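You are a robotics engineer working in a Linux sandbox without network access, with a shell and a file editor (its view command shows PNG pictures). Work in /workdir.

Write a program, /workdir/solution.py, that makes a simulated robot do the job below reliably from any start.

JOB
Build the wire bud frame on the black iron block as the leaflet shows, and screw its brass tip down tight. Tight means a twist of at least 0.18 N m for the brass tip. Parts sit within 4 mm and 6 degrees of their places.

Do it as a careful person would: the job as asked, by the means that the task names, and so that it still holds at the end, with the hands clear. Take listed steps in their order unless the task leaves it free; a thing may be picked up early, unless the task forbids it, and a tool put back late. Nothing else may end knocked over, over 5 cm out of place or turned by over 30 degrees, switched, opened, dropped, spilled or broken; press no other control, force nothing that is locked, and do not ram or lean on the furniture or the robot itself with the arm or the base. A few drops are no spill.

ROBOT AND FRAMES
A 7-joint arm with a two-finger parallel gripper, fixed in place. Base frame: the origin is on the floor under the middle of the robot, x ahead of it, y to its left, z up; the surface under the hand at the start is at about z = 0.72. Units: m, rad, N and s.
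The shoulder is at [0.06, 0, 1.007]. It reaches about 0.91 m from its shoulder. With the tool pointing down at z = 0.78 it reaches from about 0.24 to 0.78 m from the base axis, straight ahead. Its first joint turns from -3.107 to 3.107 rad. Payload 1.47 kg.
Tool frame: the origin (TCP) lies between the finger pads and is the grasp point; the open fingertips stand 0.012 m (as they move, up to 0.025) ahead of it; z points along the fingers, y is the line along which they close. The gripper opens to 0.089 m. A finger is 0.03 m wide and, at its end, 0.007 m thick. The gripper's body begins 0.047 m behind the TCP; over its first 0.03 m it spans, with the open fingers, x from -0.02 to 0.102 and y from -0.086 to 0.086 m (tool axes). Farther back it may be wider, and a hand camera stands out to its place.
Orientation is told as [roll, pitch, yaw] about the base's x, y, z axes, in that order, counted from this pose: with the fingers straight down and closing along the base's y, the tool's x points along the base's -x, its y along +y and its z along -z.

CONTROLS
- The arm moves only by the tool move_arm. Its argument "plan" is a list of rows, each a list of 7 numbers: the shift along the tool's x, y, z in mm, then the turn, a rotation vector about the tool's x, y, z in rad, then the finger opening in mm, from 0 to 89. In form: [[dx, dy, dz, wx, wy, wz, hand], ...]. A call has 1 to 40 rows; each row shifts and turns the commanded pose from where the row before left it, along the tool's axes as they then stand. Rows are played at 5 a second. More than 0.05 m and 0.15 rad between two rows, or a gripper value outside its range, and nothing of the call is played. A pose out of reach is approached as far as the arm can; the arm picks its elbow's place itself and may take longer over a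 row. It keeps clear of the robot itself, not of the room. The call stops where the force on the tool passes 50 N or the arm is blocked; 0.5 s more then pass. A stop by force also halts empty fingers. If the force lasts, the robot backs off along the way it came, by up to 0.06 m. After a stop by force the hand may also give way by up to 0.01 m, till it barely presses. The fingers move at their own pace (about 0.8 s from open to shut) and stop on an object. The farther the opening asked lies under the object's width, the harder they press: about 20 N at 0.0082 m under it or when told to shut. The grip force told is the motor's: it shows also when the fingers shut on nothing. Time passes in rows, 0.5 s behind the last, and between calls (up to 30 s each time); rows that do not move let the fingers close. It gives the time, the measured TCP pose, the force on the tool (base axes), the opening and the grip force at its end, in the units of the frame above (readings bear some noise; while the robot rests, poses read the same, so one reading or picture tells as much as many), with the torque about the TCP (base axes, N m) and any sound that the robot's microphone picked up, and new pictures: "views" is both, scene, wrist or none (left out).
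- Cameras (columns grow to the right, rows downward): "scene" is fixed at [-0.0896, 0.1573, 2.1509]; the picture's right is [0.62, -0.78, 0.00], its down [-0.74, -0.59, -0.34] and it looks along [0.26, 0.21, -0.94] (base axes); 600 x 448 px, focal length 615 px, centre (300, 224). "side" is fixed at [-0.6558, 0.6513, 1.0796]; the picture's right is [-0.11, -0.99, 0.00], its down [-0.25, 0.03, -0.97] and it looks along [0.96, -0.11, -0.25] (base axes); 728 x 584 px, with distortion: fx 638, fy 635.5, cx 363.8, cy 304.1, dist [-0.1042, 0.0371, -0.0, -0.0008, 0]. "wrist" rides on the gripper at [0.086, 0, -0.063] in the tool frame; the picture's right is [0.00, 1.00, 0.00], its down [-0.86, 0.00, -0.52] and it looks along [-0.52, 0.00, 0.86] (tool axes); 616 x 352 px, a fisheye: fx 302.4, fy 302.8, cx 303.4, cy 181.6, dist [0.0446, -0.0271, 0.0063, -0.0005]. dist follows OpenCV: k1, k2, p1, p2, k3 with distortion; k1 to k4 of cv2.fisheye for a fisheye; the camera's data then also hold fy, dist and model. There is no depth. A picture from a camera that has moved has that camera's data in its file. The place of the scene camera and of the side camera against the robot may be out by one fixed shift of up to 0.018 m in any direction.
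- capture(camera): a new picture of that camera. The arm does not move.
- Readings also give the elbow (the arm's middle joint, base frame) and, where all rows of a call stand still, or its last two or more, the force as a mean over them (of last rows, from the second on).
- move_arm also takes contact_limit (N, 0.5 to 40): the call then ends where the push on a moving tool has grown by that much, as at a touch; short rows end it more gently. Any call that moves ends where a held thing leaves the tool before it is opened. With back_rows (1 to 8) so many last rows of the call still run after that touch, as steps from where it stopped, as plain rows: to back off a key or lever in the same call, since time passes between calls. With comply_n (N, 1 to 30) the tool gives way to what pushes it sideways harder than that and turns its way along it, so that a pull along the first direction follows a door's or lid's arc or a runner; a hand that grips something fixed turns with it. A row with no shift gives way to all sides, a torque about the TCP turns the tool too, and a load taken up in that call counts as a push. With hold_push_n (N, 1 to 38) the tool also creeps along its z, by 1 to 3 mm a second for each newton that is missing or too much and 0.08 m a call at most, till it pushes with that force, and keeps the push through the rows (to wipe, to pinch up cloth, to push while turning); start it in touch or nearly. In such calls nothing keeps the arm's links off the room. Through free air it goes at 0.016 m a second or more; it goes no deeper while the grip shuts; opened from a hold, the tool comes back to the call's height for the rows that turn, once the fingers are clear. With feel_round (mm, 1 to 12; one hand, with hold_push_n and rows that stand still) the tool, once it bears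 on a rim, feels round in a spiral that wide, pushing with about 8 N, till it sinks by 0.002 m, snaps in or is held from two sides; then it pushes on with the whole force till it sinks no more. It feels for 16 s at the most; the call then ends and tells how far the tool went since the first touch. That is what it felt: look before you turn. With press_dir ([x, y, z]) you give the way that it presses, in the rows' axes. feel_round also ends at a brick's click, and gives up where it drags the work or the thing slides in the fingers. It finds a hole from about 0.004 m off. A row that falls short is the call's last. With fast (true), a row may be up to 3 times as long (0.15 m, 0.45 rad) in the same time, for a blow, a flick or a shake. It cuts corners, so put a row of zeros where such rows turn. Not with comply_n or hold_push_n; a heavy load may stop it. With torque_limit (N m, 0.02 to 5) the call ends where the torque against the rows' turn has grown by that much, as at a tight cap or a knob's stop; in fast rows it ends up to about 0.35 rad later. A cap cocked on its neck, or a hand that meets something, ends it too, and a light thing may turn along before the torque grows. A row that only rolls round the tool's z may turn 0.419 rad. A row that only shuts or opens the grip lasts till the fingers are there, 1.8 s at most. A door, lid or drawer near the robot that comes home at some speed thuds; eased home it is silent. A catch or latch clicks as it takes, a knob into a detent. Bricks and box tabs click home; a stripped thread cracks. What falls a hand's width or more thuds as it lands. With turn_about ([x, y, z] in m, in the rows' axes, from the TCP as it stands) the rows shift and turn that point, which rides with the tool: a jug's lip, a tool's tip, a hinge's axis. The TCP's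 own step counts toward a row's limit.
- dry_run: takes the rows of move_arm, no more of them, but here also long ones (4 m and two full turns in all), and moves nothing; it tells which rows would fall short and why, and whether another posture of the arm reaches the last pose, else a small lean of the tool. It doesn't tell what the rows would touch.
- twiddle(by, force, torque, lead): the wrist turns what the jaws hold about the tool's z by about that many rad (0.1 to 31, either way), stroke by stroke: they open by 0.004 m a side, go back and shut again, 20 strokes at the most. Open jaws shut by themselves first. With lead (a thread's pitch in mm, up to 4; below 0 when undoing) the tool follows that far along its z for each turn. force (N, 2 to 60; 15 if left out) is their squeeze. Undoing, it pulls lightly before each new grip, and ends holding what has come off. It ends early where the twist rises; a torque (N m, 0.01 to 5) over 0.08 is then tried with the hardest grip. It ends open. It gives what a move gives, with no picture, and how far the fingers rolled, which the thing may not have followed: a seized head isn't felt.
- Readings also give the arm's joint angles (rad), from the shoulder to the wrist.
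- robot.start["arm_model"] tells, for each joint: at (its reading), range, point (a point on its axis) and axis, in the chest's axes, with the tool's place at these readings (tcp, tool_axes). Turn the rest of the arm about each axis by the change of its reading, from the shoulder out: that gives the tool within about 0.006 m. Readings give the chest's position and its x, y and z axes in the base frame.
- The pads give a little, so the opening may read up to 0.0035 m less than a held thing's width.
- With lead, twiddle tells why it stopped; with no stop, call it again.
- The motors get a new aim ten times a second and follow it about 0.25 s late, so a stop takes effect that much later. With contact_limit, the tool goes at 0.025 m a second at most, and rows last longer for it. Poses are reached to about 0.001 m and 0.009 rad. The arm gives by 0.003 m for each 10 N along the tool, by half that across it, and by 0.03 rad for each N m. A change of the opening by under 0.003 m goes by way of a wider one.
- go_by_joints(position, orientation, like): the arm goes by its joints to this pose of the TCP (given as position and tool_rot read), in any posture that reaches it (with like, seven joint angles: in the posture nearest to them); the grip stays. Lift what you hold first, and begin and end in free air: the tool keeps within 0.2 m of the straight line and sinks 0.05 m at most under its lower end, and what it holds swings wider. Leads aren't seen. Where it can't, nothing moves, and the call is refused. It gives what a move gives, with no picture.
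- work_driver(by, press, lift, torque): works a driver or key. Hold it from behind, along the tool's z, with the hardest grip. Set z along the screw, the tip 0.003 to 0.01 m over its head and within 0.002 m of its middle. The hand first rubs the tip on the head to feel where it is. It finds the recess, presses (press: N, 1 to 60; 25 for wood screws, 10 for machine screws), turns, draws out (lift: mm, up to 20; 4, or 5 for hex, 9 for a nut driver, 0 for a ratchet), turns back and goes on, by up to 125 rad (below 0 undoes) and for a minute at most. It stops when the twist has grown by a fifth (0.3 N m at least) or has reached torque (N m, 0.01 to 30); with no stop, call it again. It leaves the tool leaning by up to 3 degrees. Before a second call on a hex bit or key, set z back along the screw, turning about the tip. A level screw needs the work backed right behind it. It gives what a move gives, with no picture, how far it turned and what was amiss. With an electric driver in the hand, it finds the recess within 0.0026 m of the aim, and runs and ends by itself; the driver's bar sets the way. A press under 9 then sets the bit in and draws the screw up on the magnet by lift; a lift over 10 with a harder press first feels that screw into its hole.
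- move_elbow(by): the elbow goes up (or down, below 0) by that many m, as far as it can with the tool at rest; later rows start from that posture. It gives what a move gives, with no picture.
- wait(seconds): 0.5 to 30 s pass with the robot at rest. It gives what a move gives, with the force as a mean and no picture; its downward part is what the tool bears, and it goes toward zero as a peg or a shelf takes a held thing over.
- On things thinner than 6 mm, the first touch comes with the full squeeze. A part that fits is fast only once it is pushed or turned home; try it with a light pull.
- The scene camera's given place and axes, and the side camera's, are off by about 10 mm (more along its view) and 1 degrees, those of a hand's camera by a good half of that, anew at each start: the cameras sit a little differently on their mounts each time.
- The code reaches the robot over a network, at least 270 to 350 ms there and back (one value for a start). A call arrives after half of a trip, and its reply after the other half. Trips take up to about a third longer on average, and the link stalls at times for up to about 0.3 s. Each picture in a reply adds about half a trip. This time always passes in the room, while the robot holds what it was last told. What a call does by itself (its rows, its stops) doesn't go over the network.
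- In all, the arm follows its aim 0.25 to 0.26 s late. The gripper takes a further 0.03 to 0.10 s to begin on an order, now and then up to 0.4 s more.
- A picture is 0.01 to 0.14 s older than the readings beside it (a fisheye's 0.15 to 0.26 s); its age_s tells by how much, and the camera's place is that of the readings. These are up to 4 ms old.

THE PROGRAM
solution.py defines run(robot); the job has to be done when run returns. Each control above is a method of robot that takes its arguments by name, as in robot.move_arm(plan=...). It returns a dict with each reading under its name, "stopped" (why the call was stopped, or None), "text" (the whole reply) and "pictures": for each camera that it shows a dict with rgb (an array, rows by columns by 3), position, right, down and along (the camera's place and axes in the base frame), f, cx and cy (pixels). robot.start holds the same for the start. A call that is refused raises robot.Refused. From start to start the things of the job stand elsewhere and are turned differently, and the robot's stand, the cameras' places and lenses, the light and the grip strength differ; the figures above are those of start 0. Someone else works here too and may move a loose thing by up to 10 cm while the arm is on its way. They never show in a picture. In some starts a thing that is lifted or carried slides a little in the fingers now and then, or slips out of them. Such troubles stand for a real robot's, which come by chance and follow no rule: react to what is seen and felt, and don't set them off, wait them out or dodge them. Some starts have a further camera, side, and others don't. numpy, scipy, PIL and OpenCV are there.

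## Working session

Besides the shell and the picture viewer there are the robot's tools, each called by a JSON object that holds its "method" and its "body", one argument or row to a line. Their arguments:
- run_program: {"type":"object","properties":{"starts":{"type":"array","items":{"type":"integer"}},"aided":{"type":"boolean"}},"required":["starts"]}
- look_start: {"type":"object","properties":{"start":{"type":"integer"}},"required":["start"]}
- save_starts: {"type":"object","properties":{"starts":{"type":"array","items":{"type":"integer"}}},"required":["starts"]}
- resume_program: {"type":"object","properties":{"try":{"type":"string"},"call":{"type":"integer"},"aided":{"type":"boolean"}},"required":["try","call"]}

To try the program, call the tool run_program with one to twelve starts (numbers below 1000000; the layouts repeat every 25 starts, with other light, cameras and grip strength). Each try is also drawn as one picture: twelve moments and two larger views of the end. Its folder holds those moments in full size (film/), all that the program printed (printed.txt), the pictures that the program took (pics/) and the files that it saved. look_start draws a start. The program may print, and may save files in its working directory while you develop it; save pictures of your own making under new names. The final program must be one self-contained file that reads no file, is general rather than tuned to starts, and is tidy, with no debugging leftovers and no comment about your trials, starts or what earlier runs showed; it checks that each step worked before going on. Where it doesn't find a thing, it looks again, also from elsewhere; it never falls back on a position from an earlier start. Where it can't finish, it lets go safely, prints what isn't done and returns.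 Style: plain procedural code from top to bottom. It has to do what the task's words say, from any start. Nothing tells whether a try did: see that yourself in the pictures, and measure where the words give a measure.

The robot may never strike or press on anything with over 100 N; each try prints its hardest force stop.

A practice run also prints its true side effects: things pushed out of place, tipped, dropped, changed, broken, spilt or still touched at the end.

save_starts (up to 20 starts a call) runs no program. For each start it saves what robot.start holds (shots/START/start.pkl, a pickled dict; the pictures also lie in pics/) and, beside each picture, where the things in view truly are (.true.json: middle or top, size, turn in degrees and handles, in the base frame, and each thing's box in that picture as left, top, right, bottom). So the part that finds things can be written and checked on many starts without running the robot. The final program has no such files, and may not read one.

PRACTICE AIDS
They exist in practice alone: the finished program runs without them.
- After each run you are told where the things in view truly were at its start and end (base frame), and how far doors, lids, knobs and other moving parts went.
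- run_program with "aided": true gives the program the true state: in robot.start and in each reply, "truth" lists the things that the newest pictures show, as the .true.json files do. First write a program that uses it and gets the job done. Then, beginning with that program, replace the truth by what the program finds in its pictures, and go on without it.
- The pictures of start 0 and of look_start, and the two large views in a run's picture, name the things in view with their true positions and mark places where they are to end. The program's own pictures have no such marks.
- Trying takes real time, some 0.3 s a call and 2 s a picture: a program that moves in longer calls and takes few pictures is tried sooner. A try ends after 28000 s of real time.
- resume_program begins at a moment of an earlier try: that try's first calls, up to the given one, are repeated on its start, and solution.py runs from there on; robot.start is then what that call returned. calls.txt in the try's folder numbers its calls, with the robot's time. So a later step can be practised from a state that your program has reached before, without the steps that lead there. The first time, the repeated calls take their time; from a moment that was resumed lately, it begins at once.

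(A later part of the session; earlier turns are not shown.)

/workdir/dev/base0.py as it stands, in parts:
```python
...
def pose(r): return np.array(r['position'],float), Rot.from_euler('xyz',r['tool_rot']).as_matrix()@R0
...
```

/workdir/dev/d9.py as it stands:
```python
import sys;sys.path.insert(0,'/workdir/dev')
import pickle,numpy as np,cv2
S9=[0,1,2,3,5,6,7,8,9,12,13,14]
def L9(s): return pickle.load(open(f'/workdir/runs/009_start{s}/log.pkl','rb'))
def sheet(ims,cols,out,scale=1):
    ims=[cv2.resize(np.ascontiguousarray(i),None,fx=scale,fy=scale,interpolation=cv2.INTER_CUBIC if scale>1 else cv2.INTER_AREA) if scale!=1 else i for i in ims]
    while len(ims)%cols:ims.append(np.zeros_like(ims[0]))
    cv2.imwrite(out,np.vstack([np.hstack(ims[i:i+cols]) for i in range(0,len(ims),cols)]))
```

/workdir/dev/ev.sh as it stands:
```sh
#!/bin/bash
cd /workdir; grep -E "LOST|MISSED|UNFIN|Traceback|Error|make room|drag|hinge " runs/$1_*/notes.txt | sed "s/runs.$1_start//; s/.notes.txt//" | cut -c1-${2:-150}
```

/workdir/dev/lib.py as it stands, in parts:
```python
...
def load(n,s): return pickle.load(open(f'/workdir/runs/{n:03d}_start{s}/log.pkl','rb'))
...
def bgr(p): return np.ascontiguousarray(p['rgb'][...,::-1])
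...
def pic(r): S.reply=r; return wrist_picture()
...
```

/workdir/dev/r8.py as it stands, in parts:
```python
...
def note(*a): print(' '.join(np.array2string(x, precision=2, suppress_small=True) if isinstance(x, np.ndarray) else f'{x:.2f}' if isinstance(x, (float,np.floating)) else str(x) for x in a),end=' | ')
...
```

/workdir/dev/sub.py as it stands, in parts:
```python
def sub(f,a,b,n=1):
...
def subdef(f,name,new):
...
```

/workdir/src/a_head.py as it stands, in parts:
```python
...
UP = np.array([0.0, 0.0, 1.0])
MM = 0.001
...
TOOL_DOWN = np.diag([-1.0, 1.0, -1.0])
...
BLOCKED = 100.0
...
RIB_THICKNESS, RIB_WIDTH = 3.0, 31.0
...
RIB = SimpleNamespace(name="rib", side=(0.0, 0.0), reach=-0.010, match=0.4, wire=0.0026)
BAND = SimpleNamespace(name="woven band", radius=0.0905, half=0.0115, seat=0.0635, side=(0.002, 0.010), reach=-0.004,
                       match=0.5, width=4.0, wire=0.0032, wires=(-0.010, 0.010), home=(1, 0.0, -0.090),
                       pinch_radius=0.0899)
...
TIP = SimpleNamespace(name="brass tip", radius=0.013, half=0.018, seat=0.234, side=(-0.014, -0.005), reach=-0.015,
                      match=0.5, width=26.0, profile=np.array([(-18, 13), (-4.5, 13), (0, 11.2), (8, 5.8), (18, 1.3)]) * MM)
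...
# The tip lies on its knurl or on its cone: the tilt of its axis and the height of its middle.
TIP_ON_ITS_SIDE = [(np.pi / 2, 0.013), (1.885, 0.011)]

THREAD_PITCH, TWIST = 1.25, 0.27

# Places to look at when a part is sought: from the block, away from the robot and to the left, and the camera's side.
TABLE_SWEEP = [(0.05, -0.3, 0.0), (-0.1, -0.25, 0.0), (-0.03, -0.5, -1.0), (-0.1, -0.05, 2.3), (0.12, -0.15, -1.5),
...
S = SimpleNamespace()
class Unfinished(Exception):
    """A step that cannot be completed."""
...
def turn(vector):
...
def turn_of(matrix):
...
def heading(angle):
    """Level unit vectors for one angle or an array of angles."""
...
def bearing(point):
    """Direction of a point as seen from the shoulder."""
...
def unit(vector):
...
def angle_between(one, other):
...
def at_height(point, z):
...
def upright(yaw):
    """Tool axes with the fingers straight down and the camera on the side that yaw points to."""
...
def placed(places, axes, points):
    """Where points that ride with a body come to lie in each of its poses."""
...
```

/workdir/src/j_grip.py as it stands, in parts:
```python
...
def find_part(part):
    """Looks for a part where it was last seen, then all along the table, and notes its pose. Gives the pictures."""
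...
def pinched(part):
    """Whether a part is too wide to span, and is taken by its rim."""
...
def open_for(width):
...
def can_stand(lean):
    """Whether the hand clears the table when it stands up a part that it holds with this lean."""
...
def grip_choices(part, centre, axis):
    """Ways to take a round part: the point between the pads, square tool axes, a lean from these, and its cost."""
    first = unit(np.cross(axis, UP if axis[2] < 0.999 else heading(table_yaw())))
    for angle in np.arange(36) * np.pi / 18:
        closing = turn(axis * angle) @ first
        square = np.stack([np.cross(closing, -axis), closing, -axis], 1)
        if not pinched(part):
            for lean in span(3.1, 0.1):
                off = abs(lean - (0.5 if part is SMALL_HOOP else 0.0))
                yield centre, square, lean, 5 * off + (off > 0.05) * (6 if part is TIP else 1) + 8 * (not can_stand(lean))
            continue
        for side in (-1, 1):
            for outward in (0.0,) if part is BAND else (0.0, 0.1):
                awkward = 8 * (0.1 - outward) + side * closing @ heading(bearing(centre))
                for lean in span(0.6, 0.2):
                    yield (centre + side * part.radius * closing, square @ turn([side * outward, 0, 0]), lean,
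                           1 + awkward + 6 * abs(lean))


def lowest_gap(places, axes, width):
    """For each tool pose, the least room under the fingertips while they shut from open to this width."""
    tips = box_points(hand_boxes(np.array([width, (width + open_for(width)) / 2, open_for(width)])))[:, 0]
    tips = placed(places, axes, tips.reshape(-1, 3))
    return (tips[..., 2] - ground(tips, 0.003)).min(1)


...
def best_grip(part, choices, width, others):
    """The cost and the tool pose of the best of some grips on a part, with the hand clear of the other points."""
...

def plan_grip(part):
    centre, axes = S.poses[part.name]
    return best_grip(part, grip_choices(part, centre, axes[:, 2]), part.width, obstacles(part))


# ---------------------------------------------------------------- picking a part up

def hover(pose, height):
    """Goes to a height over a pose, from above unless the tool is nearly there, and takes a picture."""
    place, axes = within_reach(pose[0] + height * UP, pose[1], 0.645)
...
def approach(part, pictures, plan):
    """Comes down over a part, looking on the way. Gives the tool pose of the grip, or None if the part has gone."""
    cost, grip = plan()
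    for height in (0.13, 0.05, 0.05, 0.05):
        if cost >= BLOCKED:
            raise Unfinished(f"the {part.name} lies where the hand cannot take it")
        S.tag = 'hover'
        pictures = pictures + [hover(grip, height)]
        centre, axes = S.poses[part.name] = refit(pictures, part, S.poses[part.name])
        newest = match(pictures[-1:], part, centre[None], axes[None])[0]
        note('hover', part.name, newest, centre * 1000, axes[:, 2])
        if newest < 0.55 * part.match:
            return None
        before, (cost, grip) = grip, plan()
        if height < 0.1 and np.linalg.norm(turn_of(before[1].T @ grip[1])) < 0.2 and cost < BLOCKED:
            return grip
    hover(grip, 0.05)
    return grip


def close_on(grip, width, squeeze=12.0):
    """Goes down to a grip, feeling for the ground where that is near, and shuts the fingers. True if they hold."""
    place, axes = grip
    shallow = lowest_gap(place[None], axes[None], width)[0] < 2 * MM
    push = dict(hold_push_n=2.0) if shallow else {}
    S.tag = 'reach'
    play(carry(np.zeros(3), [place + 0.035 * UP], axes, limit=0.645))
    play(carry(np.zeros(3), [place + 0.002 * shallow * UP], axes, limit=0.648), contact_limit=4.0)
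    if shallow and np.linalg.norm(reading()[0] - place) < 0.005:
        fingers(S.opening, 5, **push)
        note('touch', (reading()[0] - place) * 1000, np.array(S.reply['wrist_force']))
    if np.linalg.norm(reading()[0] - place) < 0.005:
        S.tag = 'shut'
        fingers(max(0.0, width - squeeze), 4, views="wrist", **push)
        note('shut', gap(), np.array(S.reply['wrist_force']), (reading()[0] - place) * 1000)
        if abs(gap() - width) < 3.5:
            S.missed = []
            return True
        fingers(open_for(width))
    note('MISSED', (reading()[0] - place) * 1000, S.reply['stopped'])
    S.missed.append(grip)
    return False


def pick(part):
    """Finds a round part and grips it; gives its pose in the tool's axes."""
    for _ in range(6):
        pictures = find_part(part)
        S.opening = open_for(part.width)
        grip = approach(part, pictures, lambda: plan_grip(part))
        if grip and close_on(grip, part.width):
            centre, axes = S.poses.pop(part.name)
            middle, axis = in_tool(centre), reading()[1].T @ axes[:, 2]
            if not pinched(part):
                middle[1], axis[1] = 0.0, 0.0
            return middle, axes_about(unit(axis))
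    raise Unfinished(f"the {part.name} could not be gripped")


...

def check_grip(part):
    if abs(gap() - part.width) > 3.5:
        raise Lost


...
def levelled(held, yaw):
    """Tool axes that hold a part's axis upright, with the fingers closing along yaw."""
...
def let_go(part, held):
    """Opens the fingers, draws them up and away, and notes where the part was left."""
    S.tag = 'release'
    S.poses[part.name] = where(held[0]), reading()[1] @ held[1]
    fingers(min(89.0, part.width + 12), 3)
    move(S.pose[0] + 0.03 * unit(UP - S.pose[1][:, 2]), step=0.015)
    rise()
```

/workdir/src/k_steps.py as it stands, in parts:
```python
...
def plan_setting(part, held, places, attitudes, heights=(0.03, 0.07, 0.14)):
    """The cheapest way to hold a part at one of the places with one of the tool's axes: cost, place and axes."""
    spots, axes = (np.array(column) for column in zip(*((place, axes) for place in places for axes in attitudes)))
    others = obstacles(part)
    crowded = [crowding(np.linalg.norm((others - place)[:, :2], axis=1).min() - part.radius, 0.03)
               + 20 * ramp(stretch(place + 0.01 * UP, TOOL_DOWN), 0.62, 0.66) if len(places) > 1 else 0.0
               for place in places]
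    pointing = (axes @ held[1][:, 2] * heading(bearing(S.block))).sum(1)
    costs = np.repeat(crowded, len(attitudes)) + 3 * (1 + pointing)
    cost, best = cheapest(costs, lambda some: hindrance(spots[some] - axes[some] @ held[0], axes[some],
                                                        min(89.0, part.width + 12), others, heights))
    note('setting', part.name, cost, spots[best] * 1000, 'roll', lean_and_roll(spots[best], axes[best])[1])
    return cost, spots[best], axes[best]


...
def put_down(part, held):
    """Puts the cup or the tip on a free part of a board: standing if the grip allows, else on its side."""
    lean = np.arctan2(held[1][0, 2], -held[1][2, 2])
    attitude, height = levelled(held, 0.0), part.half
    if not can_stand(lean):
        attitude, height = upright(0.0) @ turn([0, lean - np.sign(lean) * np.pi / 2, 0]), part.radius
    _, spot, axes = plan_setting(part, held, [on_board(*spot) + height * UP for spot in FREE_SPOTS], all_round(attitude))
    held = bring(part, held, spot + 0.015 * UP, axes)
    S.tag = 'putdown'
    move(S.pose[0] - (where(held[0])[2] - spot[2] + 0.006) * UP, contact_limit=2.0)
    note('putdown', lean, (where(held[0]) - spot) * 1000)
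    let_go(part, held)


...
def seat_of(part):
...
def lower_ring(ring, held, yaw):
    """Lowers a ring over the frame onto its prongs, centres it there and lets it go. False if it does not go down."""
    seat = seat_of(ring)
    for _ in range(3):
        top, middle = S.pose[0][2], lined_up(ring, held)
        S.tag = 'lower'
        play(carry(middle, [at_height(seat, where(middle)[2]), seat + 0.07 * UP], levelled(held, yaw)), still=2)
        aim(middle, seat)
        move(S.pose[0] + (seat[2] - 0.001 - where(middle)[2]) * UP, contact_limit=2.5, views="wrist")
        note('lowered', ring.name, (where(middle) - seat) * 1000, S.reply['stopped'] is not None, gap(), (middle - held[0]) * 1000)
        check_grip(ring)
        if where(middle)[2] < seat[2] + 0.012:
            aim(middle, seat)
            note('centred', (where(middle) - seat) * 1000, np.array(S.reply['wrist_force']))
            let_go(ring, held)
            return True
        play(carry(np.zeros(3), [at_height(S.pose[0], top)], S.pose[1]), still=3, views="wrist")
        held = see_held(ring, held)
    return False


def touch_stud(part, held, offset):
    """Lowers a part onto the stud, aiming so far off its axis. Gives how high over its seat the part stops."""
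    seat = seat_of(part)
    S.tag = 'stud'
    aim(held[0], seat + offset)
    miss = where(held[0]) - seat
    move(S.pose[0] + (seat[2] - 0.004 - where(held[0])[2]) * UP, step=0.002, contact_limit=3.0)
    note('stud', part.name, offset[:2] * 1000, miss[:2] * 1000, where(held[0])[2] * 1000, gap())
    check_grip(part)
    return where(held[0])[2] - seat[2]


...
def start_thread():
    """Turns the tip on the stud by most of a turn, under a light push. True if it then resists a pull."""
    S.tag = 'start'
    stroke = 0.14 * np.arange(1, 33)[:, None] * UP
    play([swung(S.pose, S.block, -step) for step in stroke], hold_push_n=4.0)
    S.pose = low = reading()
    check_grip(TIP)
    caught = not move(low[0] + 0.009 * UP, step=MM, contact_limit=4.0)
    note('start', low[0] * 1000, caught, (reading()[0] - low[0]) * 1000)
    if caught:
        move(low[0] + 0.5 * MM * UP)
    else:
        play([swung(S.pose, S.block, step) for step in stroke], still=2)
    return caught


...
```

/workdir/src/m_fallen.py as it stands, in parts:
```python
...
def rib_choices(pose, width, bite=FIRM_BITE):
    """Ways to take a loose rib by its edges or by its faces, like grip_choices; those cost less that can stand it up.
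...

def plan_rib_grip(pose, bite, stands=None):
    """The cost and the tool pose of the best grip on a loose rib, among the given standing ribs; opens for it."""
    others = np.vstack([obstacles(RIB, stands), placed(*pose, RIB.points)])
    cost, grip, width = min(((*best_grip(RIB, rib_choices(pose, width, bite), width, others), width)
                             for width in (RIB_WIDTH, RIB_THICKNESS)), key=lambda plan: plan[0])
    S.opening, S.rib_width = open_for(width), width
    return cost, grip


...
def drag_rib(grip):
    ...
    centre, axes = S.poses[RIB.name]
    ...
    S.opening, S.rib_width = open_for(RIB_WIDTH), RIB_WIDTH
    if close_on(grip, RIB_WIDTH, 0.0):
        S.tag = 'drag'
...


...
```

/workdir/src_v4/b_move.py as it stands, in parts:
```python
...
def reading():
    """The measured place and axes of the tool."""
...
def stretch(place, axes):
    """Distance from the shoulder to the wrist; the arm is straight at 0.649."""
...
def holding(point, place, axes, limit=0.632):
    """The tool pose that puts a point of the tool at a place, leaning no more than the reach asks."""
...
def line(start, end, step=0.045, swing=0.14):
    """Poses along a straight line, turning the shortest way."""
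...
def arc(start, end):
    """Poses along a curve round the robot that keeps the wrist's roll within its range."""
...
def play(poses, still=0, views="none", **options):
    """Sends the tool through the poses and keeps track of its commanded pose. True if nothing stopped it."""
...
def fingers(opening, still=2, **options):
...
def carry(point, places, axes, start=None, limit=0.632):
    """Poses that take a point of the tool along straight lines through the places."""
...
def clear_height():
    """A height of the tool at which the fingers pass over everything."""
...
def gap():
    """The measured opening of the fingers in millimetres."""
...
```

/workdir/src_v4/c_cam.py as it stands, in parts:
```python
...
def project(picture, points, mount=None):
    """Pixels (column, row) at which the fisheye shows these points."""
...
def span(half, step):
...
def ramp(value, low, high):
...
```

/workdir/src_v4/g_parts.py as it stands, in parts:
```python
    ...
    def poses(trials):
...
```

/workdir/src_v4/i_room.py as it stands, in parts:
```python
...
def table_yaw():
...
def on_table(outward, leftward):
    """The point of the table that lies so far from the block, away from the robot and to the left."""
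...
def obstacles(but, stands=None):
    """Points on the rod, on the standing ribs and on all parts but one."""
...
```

```bash
cd /workdir && dev/ev.sh 035; tail -28 runs/035_start212/notes.txt | cut -c1-200; python3 - <<'E'
exec(open('dev/lib.py').read())
L=load(35,212)
print([(i,r['tag']) for i,r in enumerate(L) if r.get('pictures')][-8:])
E
```

```text
212:[279|747] LOST brass tip stopped in row 17: the held thing left the tool; the command [0.4127, 0.4638, 0.8899]
212:[296|794] UNFINISHED the brass tip lies where the hand cannot take it
[260|689] stud crown cup [-0.34  1.36] [-0.19  0.87] 970.040 49.800
[264|697] stud crown cup [-1.16 -0.29] [-0.69 -0.83] 955.040 49.800
[269|711] stereo brass tip 0.877 [ 907.   -136.09  739.9 ] [ 908.24 -135.9   737.94] [ 0.09 -0.03  1.  ]
[269|711] refit brass tip 0.877 0.864 tilt 5.149 [ 0.71 -0.47 -0.05]
[269|711] plan brass tip 26.000 cost 14.430 13.996 gap [3.09] lean 0.900 0.900 roll 0.065
[272|724] refit brass tip 0.840 0.828 tilt 3.976 [ 0.4  -0.46  0.25]
[272|724] hover brass tip 0.787 [ 906.61 -136.12  737.93] [0. 0. 1.]
[272|724] plan brass tip 26.000 cost 14.016 13.996 gap [3.03] lean 0.900 0.900 roll 0.066
[274|729] refit brass tip 0.800 0.787 tilt 4.148 [ 0.   -0.02  0.56]
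[274|729] hover brass tip 0.696 [ 906.13 -136.56  737.93] [0. 0. 1.]
[274|729] plan brass tip 26.000 cost 14.016 13.996 gap [3.04] lean 0.900 0.900 roll 0.067
[277|736] shut 25.400 [ 0.1  0.5 -0.6] [0.88 0.24 0.58]
[278|742] setting brass tip 202.595 [572.07 297.48 991.9 ] roll 2.200
[278|742] setting brass tip 3.323 [425.   466.27 746.9 ] roll -0.907
[279|747] LOST brass tip stopped in row 17: the held thing left the tool; the command [0.4127, 0.4638, 0.8899]
[284|761] stereo brass tip 0.612 [421.56 463.66 739.9 ] [362.64 468.56 746.53] [ 0.27 -0.96  0.07]
[284|761] refit brass tip 0.614 0.561 tilt 86.107 [ 2.07 -1.04  4.37]
[284|761] plan brass tip 26.000 cost 23.445 19.563 gap [0.3] lean 1.200 0.455 roll -2.355
[288|777] refit brass tip 0.595 0.556 tilt 79.159 [ 1.23 -0.58  2.26]
[288|777] hover brass tip 0.599 [361.58 469.11 744.3 ] [ 0.27 -0.94  0.19]
[288|777] plan brass tip 26.000 cost 36.799 32.339 gap [0.3] lean 1.600 0.565 roll -2.329
[293|787] refit brass tip 0.563 0.536 tilt 78.560 [ 1.14 -0.52  2.03]
[293|787] hover brass tip 0.478 [360.3  469.78 742.24] [ 0.25 -0.97  0.  ]
[293|787] plan brass tip 26.000 cost 33.224 32.402 gap [0.3] lean 1.600 0.350 roll -2.312
[296|794] refit brass tip 0.564 0.535 tilt 79.118 [ 0.55 -0.69  2.01]
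[296|794] hover brass tip 0.581 [360.77 469.07 744.06] [ 0.26 -0.95  0.19]
[296|794] plan brass tip 26.000 cost 121.581 119.753 gap [2.5] lean -0.300 1.086 roll 0.721
[296|794] UNFINISHED the brass tip lies where the hand cannot take it
[(276, 'shut'), (277, 'carry'), (278, 'bring'), (282, 'stereo'), (283, 'stereo'), (287, 'hover'), (292, 'hover'), (295, 'hover')]
```

```bash
cd /workdir && python3 - <<'E'
exec(open('dev/lib.py').read())
L=load(35,212)
vars(S).update(L[295]['state'])
c=np.array([.362,.467,.748])
ims=[]
for i in (282,283,287,295):
    S.opening=L[i]['state']['opening']; p=pic(L[i]); u=project(p,c[None])[0]
    im=bgr(L[i]['pictures']['wrist']); h=40 if i<287 else 70
    ims.append(cv2.resize(cv2.getRectSubPix(im,(2*h,2*h),(float(u[0]),float(u[1]))),(320,320),interpolation=cv2.INTER_CUBIC))
cv2.imwrite('/tmp/a.png',np.hstack(ims))
ce,yaw=S.boards[1]; print((c-ce)@heading(yaw),(c-ce)@heading(yaw-np.pi/2),np.degrees(yaw))
E
sed -n 120,190p src/g_parts.py
```

```text
0.010426209656863283 0.0554712610360928 44.30631964504069

def fit_part(pictures, part, pose, shifts, tilts, frame=None, rounds=14):
    """The match and the pose of the part that explain the pictures best; the frame is the part's own by default."""
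    return best_pose(lambda *poses: match(pictures, part, *poses), pose, shifts, tilts, frame or pose, rounds)


def fit_resting(pictures, part, pose, shifts, tilts, rounds=14):
    """Like fit_part, for a part that is likely to touch the ground and cannot be in it."""
    def rating(centres, axes):
        points = placed(centres, axes, part.points[::2])
        over = (points[..., 2] - ground(points, -MM)).min(1) - getattr(part, "wire", 0.0) / 2
        return match(pictures, part, centres, axes) - 20 * (np.abs(over) - MM).clip(0, 0.005)

    return best_pose(rating, pose, shifts, tilts, pose, rounds)


def best_of(fits):
    return max(fits, key=lambda fit: fit[0], default=(0.0, None))


def likely_places(picture, part, centre, half):
    """The few places on the table near centre that look most like a round part."""
    step = 1.5 * MM
    points = patch(at_height(centre, table_height() + 0.024), 0.0, span(half, step), span(half, step))
    radius = np.hypot(*np.meshgrid(span(part.radius + 0.012, step), span(part.radius + 0.012, step)))

    def mean_within(image, inner, outer):
        zone = (radius >= inner) & (radius < outer)
        return correlate(np.nan_to_num(image), zone / zone.sum())

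    tone = np.nan_to_num(sample(picture, points, "tone"))
    if part is TIP:
        brass = ramp(sample(picture, points, "yellow"), 0.47, 0.67)
        score = mean_within(brass, 0, 0.011) - mean_within(brass, 0.020, 0.025)
    elif part is CUP:
        green = tone[..., 1]
        face = mean_within(green, 0.008, 0.016)
        uneven = np.sqrt(np.abs(mean_within(green ** 2, 0.008, 0.016) - face ** 2))
        hole = np.abs(face - mean_within(green, 0, 0.003))
        score = np.tanh(hole / 3) * ramp(uneven, 1.5, 0.2) * mean_within(greyness(tone), 0.008, 0.016) ** 2
    else:
        ridge = cv2.morphologyEx(tone[..., 2], cv2.MORPH_TOPHAT, np.ones((7, 7), np.uint8))
        score = mean_within(np.tanh(ridge / 2) * greyness(tone), part.radius - 0.003, part.radius + 0.003)
    score *= ground(points) < table_height() + HOLDER_HEIGHT + MM
    peaks = np.argwhere((score == ndimage.maximum_filter(score, 13)) & (score > 0.15))
    return [points[tuple(peak)] for peak in sorted(peaks, key=lambda peak: -score[tuple(peak)])[:3]]


def spot_round_part(pictures, part, centre, half):
    """The match and the pose of a ring, the cup or the tip, if it lies on the table near centre."""
    places = []
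    for place in (place for picture in pictures for place in likely_places(picture, part, centre, half)):
        if all(np.linalg.norm(place - other) > 0.008 for other in places):
            places.append(place)
    drop = 0.010 if part is CUP else 0.004
    _, pose = best_of(fit_part(pictures, part, (place - drop * UP, np.eye(3)), [0.004, 0.004, 0.005], [0.12, 0.12, 0],
                               rounds=6) for place in places)
    if pose is None:
        return 0.0, None
    tilt = 0.25 if part is TIP else 0.003 / part.radius
    guesses = [pose, (pose[0], np.eye(3))]
    if part is TIP:
        lying = at_height(pose[0], ground(pose[0]) + TIP.radius)
        guesses += [(lying, axes_about(unit(aside - 0.15 * UP))) for aside in circle(1.0, 0.0, 8)[1:]]
    return best_of(fit_resting(pictures, part, guess, [0.003] * 3, [tilt, tilt, 0]) for guess in guesses)
```

View /tmp/a.png

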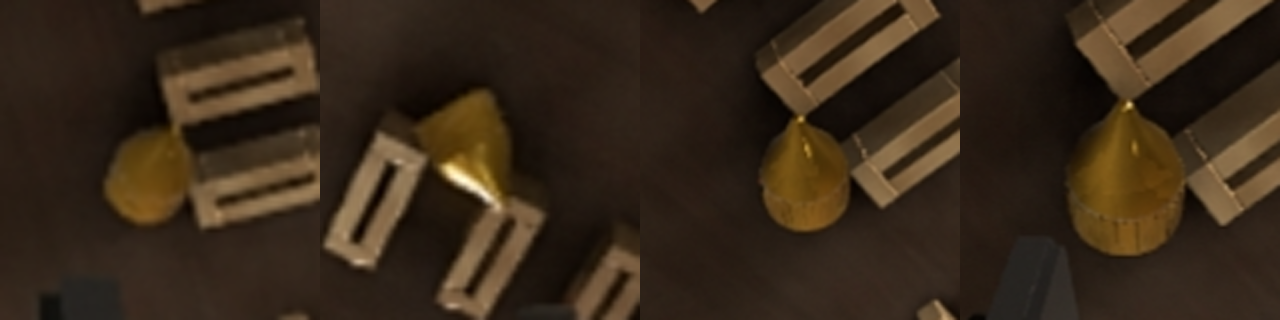

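```bash
cd /workdir && sed -i 's/S\.rib_width/S.width/g' src/*.py && python3 - <<'E'
exec(open('dev/sub.py').read())
subdef('src/j_grip.py','plan_grip','''
def plan_grip(part):
    """The cost and the tool pose of the best grip on a round part; opens for it."""
    centre, axes = S.poses[part.name]
    ways = [(grip_choices(part, centre, axes[:, 2]), part.width)]
    if part is TIP:
        ways.append((end_choices(centre, axes[:, 2]), TIP_LENGTH))
    return best_way(part, ways, obstacles(part))
''')
sub('src/j_grip.py','''def plan_grip(part):''','''def best_way(part, ways, others):
    """Like best_grip, for several sets of choices that each have their width; opens for the best."""
    cost, grip, S.width = min(((*best_grip(part, choices, width, others), width) for choices, width in ways),
                              key=lambda plan: plan[0])
    S.opening = open_for(S.width)
    return cost, grip


def plan_grip(part):''')
sub('src/j_grip.py','''"""The cost and the tool pose of the best grip on a round part; opens for it."""''','''"""The cost and the tool pose of the best grip on a round part."""''')
sub('src/j_grip.py','''def lowest_gap(''','''def end_choices(centre, axis):
    """Ways to take the tip by its base and its point, where there is no room beside it, like grip_choices."""
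    way = unit(axis[2] * axis - UP)
    for closing, lean in product((axis, -axis), span(1.0, 0.1)):
        yield centre + np.mean(TIP.side) * way, np.stack([np.cross(closing, way), closing, way], 1), lean, 25 + 3 * abs(lean)


def lowest_gap(''')
sub('src/j_grip.py','''Gives the tool pose of the grip, or None if the part has gone."""
    cost, grip = plan()
    for height in (0.13, 0.05, 0.05, 0.05):
        if cost >= BLOCKED:
            raise Unfinished(f"the {part.name} lies where the hand cannot take it")
''','''Gives the tool pose of the grip, or None if there is none."""
    cost, grip = plan()
    for height in (0.13, 0.05, 0.05, 0.05):
        if cost >= BLOCKED:
            return None
''')
sub('src/j_grip.py','''    hover(grip, 0.05)
    return grip
''','''    if cost >= BLOCKED:
        return None
    hover(grip, 0.05)
    return grip
''')
sub('src/j_grip.py','def close_on(grip, width, squeeze=12.0):','def close_on(grip, squeeze=12.0):')
sub('src/j_grip.py','''    place, axes = grip
    shallow = lowest_gap(place[None], axes[None], width)''','''    place, axes = grip
    shallow = lowest_gap(place[None], axes[None], S.width)''')
sub('src/j_grip.py','fingers(max(0.0, width - squeeze)','fingers(max(0.0, S.width - squeeze)')
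sub('src/j_grip.py','if abs(gap() - width) < 3.5:','if abs(gap() - S.width) < 3.5:')
sub('src/j_grip.py','        fingers(open_for(width))\n','        fingers(open_for(S.width))\n')
sub('src/j_grip.py','''    for _ in range(6):
        pictures = find_part(part)
        S.opening = open_for(part.width)
        grip = approach(part, pictures, lambda: plan_grip(part))
        if grip and close_on(grip, part.width):''','''    for _ in range(8):
        grip = approach(part, find_part(part), lambda: plan_grip(part))
        if grip and close_on(grip):''')
sub('src/j_grip.py','''            if not pinched(part):
                middle[1], axis[1] = 0.0, 0.0''','''            if not pinched(part) and S.width == part.width:
                middle[1], axis[1] = 0.0, 0.0''')
sub('src/j_grip.py','''def check_grip(part):
    if abs(gap() - part.width) > 3.5:''','''def check_grip():
    if abs(gap() - S.width) > 3.5:''')
sub('src/j_grip.py','check_grip(part)','check_grip()')
sub('src/j_grip.py','fingers(min(89.0, part.width + 12), 3)','fingers(min(89.0, S.width + 12), 3)')
sub('src/k_steps.py','check_grip(ring)','check_grip()')
sub('src/k_steps.py','check_grip(part)','check_grip()')
sub('src/k_steps.py','check_grip(TIP)','check_grip()')
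sub('src/k_steps.py','min(89.0, part.width + 12), others','min(89.0, S.width + 12), others')
sub('src/k_steps.py','''    attitude, height = levelled(held, 0.0), part.half
    if not can_stand(lean):
        attitude, height = upright(0.0) @ turn([0, lean - np.sign(lean) * np.pi / 2, 0]), part.radius
''','''    if S.width != part.width:
        attitude, height = upright(0.0), part.radius
    elif can_stand(lean):
        attitude, height = levelled(held, 0.0), part.half
    else:
        attitude, height = upright(0.0) @ turn([0, lean - np.sign(lean) * np.pi / 2, 0]), part.radius
''')
sub('src/k_steps.py','''    seat = seat_of(part)
    yaws = [bearing(seat) - np.pi / 2 + 2.2] if part is TIP else S.yaw + (np.arange(8) + 0.5) * np.pi / 4
    cost, _, axes = plan_setting(part, held, [seat + 0.008 * UP], [levelled(held, yaw) for yaw in yaws], (0.03,))
    lean = angle_between(held[1][:, 2], -UP)
    if lean > 0.05 if part is TIP else lean > 0.85 or (cost >= BLOCKED and part is not BAND):
        return False
''','''    if angle_between(held[1][:, 2], -UP) > (0.05 if part is TIP else 0.85):
        return False
    seat = seat_of(part)
    yaws = [bearing(seat) - np.pi / 2 + 2.2] if part is TIP else S.yaw + (np.arange(8) + 0.5) * np.pi / 4
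    cost, _, axes = plan_setting(part, held, [seat + 0.008 * UP], [levelled(held, yaw) for yaw in yaws], (0.03,))
    if cost >= BLOCKED and part is not BAND and part is not TIP:
        return False
''')
subdef('src/m_fallen.py','plan_rib_grip','''
def plan_rib_grip(pose, bite, stands=None):
    """The cost and the tool pose of the best grip on a loose rib, among the given standing ribs."""
    ways = [(rib_choices(pose, width, bite), width) for width in (RIB_WIDTH, RIB_THICKNESS)]
    return best_way(RIB, ways, np.vstack([obstacles(RIB, stands), placed(*pose, RIB.points)]))
''')
sub('src/m_fallen.py','close_on(grip, RIB_WIDTH, 0.0)','close_on(grip, 0.0)')
sub('src/m_fallen.py','close_on(grip, S.width)','close_on(grip)')
sub('src/a_head.py','''TIP_ON_ITS_SIDE = [(np.pi / 2, 0.013), (1.885, 0.011)]
''','''TIP_ON_ITS_SIDE = [(np.pi / 2, 0.013), (1.885, 0.011)]

# The opening of fingers that hold the tip by its base and its point.
TIP_LENGTH = 35.0
''')
E
grep -n "\.width" src/*.py | grep -v "S.width" | cut -c1-170; ls dev/*.py | tr '\n' ' '; cat dev/x13.py
```

```text
src/j_grip.py:186:    ways = [(grip_choices(part, centre, axes[:, 2]), part.width)]
src/k_steps.py:175:    fingers(TIP.width + 14)
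dev/_res.py dev/ba0.py dev/base0.py dev/cal9.py dev/camu.py dev/d9.py dev/dbg.py dev/e1.py dev/e2.py dev/e3.py dev/e4.py dev/e5.py dev/e6.py dev/e7.py dev/e8.py dev/known.py dev/lib.py dev/mkres.py dev/mkset.py dev/mont.py dev/q1.py dev/q2.py dev/r1.py dev/r2.py dev/r3.py dev/r4.py dev/r5.py dev/r6.py dev/r7.py dev/r8.py dev/s1.py dev/s2.py dev/s3.py dev/s4.py dev/s5.py dev/s6.py dev/sub.py dev/t1.py dev/u1.py dev/u2.py dev/u3.py dev/u4.py dev/u5.py dev/u6.py dev/u7.py dev/v1.py dev/v2.py dev/v3.py dev/v4.py dev/v5.py dev/w1.py dev/w10.py dev/w11.py dev/w12.py dev/w2.py dev/w3.py dev/w4.py dev/w5.py dev/w6.py dev/w7.py dev/w8.py dev/w9.py dev/x1.py dev/x10.py dev/x11.py dev/x12.py dev/x13.py dev/x14.py dev/x2.py dev/x3.py dev/x4.py dev/x5.py dev/x6.py dev/x7.py dev/x8.py dev/x9.py dev/xb.py 
def find_small_parts():
    for part in (CUP, TIP):
        if part.name not in S.poses:
            find_part(part)
_carry_rib=carry_rib
X=SimpleNamespace(n=0)
def carry_rib(foot, stand):
    if sum(t.filled for t in S.slots+S.holders)<8: return _carry_rib(foot,stand)
    X.n+=1
    if X.n not in X.drops: return _carry_rib(foot,stand)
    beside = stand.foot + stand.depth * UP + 0.025 * heading(stand.yaw)
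    high = S.block[2] + RIB_HEIGHT + 0.011
    S.tag = 'lift'
    poses = line(S.pose, (S.pose[0] + 0.024 * UP, S.pose[1]), 0.008)
    poses += carry(foot, [at_height(where(foot), high)], S.pose[1], poses[-1])
    poses += arc(poses[-1], holding(foot, at_height(beside, high), upright(stand.yaw)))
    poses += carry(foot, [beside + 0.040 * UP], upright(stand.yaw), poses[-1], 0.64)
    poses = [step for pair in zip([S.pose, *poses], poses) for step in line(*pair, 0.0495, 0.149)]
    k=int(X.rng.integers(5,min(22,len(poses)-3)))
    trail=[S.pose]+poses[:k+2]
    plan = [[*(a[1].T @ (b[0] - a[0]) / MM), *turn_of(a[1].T @ b[1]), 0.0 if i<k else 10.0] for i,(a, b) in enumerate(zip(trail, trail[1:]))]
    S.reply=S.robot.move_arm(plan=np.array(plan,float).tolist(),views='none'); S.pose=reading(); S.opening=10.0
    play([],3,views='wrist')
    note('DROP',X.n,k,len(poses))
    raise Lost
_recover=recover_rib
def recover_rib():
    if S.reply['time_s']>1500: raise Unfinished('time')
    _recover()
def run(robot):
    X.rng=np.random.default_rng(int(robot.start['pictures']['wrist']['rgb'].sum()))
    first=int(X.rng.integers(1,5)); X.drops={first,first+int(X.rng.integers(1,4))}
    try:
        begin(robot); set_ribs(); print('done')
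    except Unfinished as t:
        note('UNFINISHED',t); print(t)
```

```bash
cd /workdir && grep -H "LOST" runs/0[12]*/notes.txt runs/03[45]*/notes.txt | sed 's/runs.//; s/.notes.txt//; s/the held thing left the tool.*\[\(.*\)\]$/LEFT \1/' | cut -c1-110; cat dev/xb.py; for r in 020 021 022 023 024 025 026 027 028 029; do for d in runs/${r}_*; do echo -n "$r:$(grep -c 'stud brass' $d/notes.txt) "; done; done; echo
```

```text
012_start13:[30|98] LOST stopped in row 11: LEFT 0.671, -0.171, 0.846], 4)
012_start2:[40|112] LOST stopped in row 10: LEFT 0.624, 0.15, 0.846], 4)
017_start13:[212|675] LOST brass tip stopped in row 19: LEFT 0.6941, -0.0028, 1.0348
017_start18:[34|103] LOST stopped in row 12: LEFT 0.148, 0.655, 0.846], 4)
019_start12:[16|61] LOST stopped in row 18: LEFT 0.615, 0.374, 0.723], 90)
019_start14:[205|573] LOST crown cup stopped in row 9: LEFT 0.4645, -0.6412, 0.8914
019_start14:[241|680] LOST brass tip stopped in row 9: LEFT 0.5942, -0.6603, 0.8945
023_start5:[94|262] LOST stopped in row 11: LEFT 0.676, -0.133, 0.764], 74)
025_start112:[244|693] LOST brass tip stopped in row 17: LEFT 0.8167, 0.0018, 1.0409
025_start115:[267|797] LOST brass tip stopped in row 18: LEFT 0.3423, -0.5506, 1.036
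025_start115:[280|843] LOST brass tip stopped in row 14: LEFT 0.4021, -0.5753, 0.7795
025_start116:[209|588] LOST small hoop chest axes: [[1.0, 0.0, 0.0], [0.0, 1.0, 0.0], [0.0, 0.0, 1. [0.4901, 0
026_start128:[74|187] LOST chest axes: [[1.0, 0.0, 0.0], [0.0, 1.0, 0.0], [0. [0.18, 0.5862, 1.1636] [([0.299,
026_start128:[204|505] LOST chest axes: [[1.0, 0.0, 0.0], [0.0, 1.0, 0.0], [0. [0.4697, 0.32, 1.1652] [([0.248
026_start129:[59|154] LOST chest axes: [[1.0, 0.0, 0.0], [0.0, 1.0, 0.0], [0. [0.6496, -0.0326, 1.0956] [([0.7
026_start132:[48|129] LOST chest axes: [[1.0, 0.0, 0.0], [0.0, 1.0, 0.0], [0. [0.6203, 0.1274, 1.1647] [([0.71
026_start132:[146|512] LOST chest axes: [[1.0, 0.0, 0.0], [0.0, 1.0, 0.0], [0. [0.6171, -0.2135, 1.0595] [([0.
026_start134:[63|155] LOST chest axes: [[1.0, 0.0, 0.0], [0.0, 1.0, 0.0], [0. [0.5174, 0.3553, 1.0609] [([0.41
026_start134:[466|1442] LOST chest axes: [[1.0, 0.0, 0.0], [0.0, 1.0, 0.0], [0. [0.2551, 0.5566, 1.1638] [([0.
026_start134:[499|1568] LOST loose [0.2645, 0.695, 0.8823]
026_start135:[61|157] LOST chest axes: [[1.0, 0.0, 0.0], [0.0, 1.0, 0.0], [0. [0.6077, -0.0687, 1.1639] [([0.6
026_start135:[232|703] LOST loose [0.7292, -0.0459, 1.1104]
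026_start142:[44|121] LOST chest axes: [[1.0, 0.0, 0.0], [0.0, 1.0, 0.0], [0. [0.5863, 0.1365, 1.1646] [([0.50
026_start142:[151|375] LOST loose [0.5291, 0.0664, 0.8468]
026_start144:[17|64] LOST chest axes: [[1.0, 0.0, 0.0], [0.0, 1.0, 0.0], [0. [0.7, 0.1048, 1.1287] [([0.777, 0
026_start145:[17|60] LOST chest axes: [[1.0, 0.0, 0.0], [0.0, 1.0, 0.0], [0. [0.4496, 0.442, 1.1622] [([0.523,
034_start201:[293|752] LOST brass tip stopped in row 14: LEFT 0.3621, 0.5193, 1.0362
035_start212:[279|747] LOST brass tip stopped in row 17: LEFT 0.4127, 0.4638, 0.8899

def T(name):
    return next((t for t in S.reply.get('truth') or [] if t['name']==name),None)
def tn(tag,*names):
    S.tag=tag
    note(tag,np.array(S.reply['position'])*1000,'gap',gap(),'F',np.array(S.reply['wrist_force']),S.reply['stopped'],*[(np.round((np.array(T(n)["centre"])-at_height(S.block,0))*1000,1).tolist(),T(n)['tilt']) if T(n) else None for n in names])
def begin(robot):
    S.robot, S.reply, S.opening, S.mount, S.poses = robot, robot.start, 89.0, np.zeros(6), {}
    S.pose = reading(); S.boards, S.missed = {}, []
    shape_parts(); survey()
020:0 021:0 022:0 022:0 022:3 023:11 023:0 023:1 023:1 023:0 023:2 023:0 023:3 024:0 024:0 025:0 025:2 025:0 025:2 025:2 025:2 025:0 025:6 025:2 025:0 026:0 026:0 026:0 026:0 026:0 026:0 026:0 026:0 027:0 027:0 028:0 028:0 029:11 029:2 029:2 029:2 029:0 029:2 029:2 029:2 029:2 029:2 
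```

```bash
cd /workdir && python3 - <<'E'
exec(open('dev/sub.py').read())
sub('src/k_steps.py','''               + 20 * ramp(stretch(place + 0.01 * UP, TOOL_DOWN), 0.62, 0.66) if len(places) > 1 else 0.0
               for place in places]''','''               + 20 * ramp(stretch(place + 0.01 * UP, TOOL_DOWN), 0.62, 0.66) + 5 * np.linalg.norm(place - S.pose[0])
               if len(places) > 1 else 0.0 for place in places]''')
E
cat > dev/x15.py <<'E'

_bring=bring
X=SimpleNamespace(n=0,rng=None)
def bring(part, held, place, axes):
    if X.rng is None: X.rng=np.random.default_rng(int(S.robot.start['pictures']['wrist']['rgb'].sum()))
    if part is not TIP or X.n>=5 or S.width!=TIP.width: return _bring(part,held,place,axes)
    X.n+=1
    if X.n>1:
        place=on_table(X.rng.uniform(-0.04,0.05),X.rng.choice([-1,1])*X.rng.uniform(0.11,0.33))+0.04*UP
    poses = arc(S.pose, holding(held[0], at_height(place, max(place[2], clear_height() + 0.007)), axes))
    poses += carry(held[0], [place], axes, poses[-1], 0.645)
    poses = [step for pair in zip([S.pose, *poses], poses) for step in line(*pair, 0.0495, 0.149)]
    k=int(X.rng.integers(max(1,len(poses)-9),len(poses)))
    play(poses[:max(1,k-2)])
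    trail=[S.pose]+poses[max(1,k-2):k+1]
    plan = [[*(a[1].T @ (b[0] - a[0]) / MM), *turn_of(a[1].T @ b[1]), 32.0] for i,(a, b) in enumerate(zip(trail, trail[1:]))]
    S.reply=S.robot.move_arm(plan=np.array(plan,float).tolist(),views='none'); S.pose=reading(); S.opening=32.0
    play([],3,views='wrist')
    note('DROP',X.n,k,len(poses),(S.pose[0]-S.block)@turn(UP*table_yaw())*1000)
    raise Lost
_set_part=set_part
def set_part(part):
    try: _set_part(part)
    except Unfinished as t:
        if 'not in its place' not in str(t): raise
        _set_part(part)
E
./mk.sh src/z_run.py dev/x15.py
```

```text
(no output)
```

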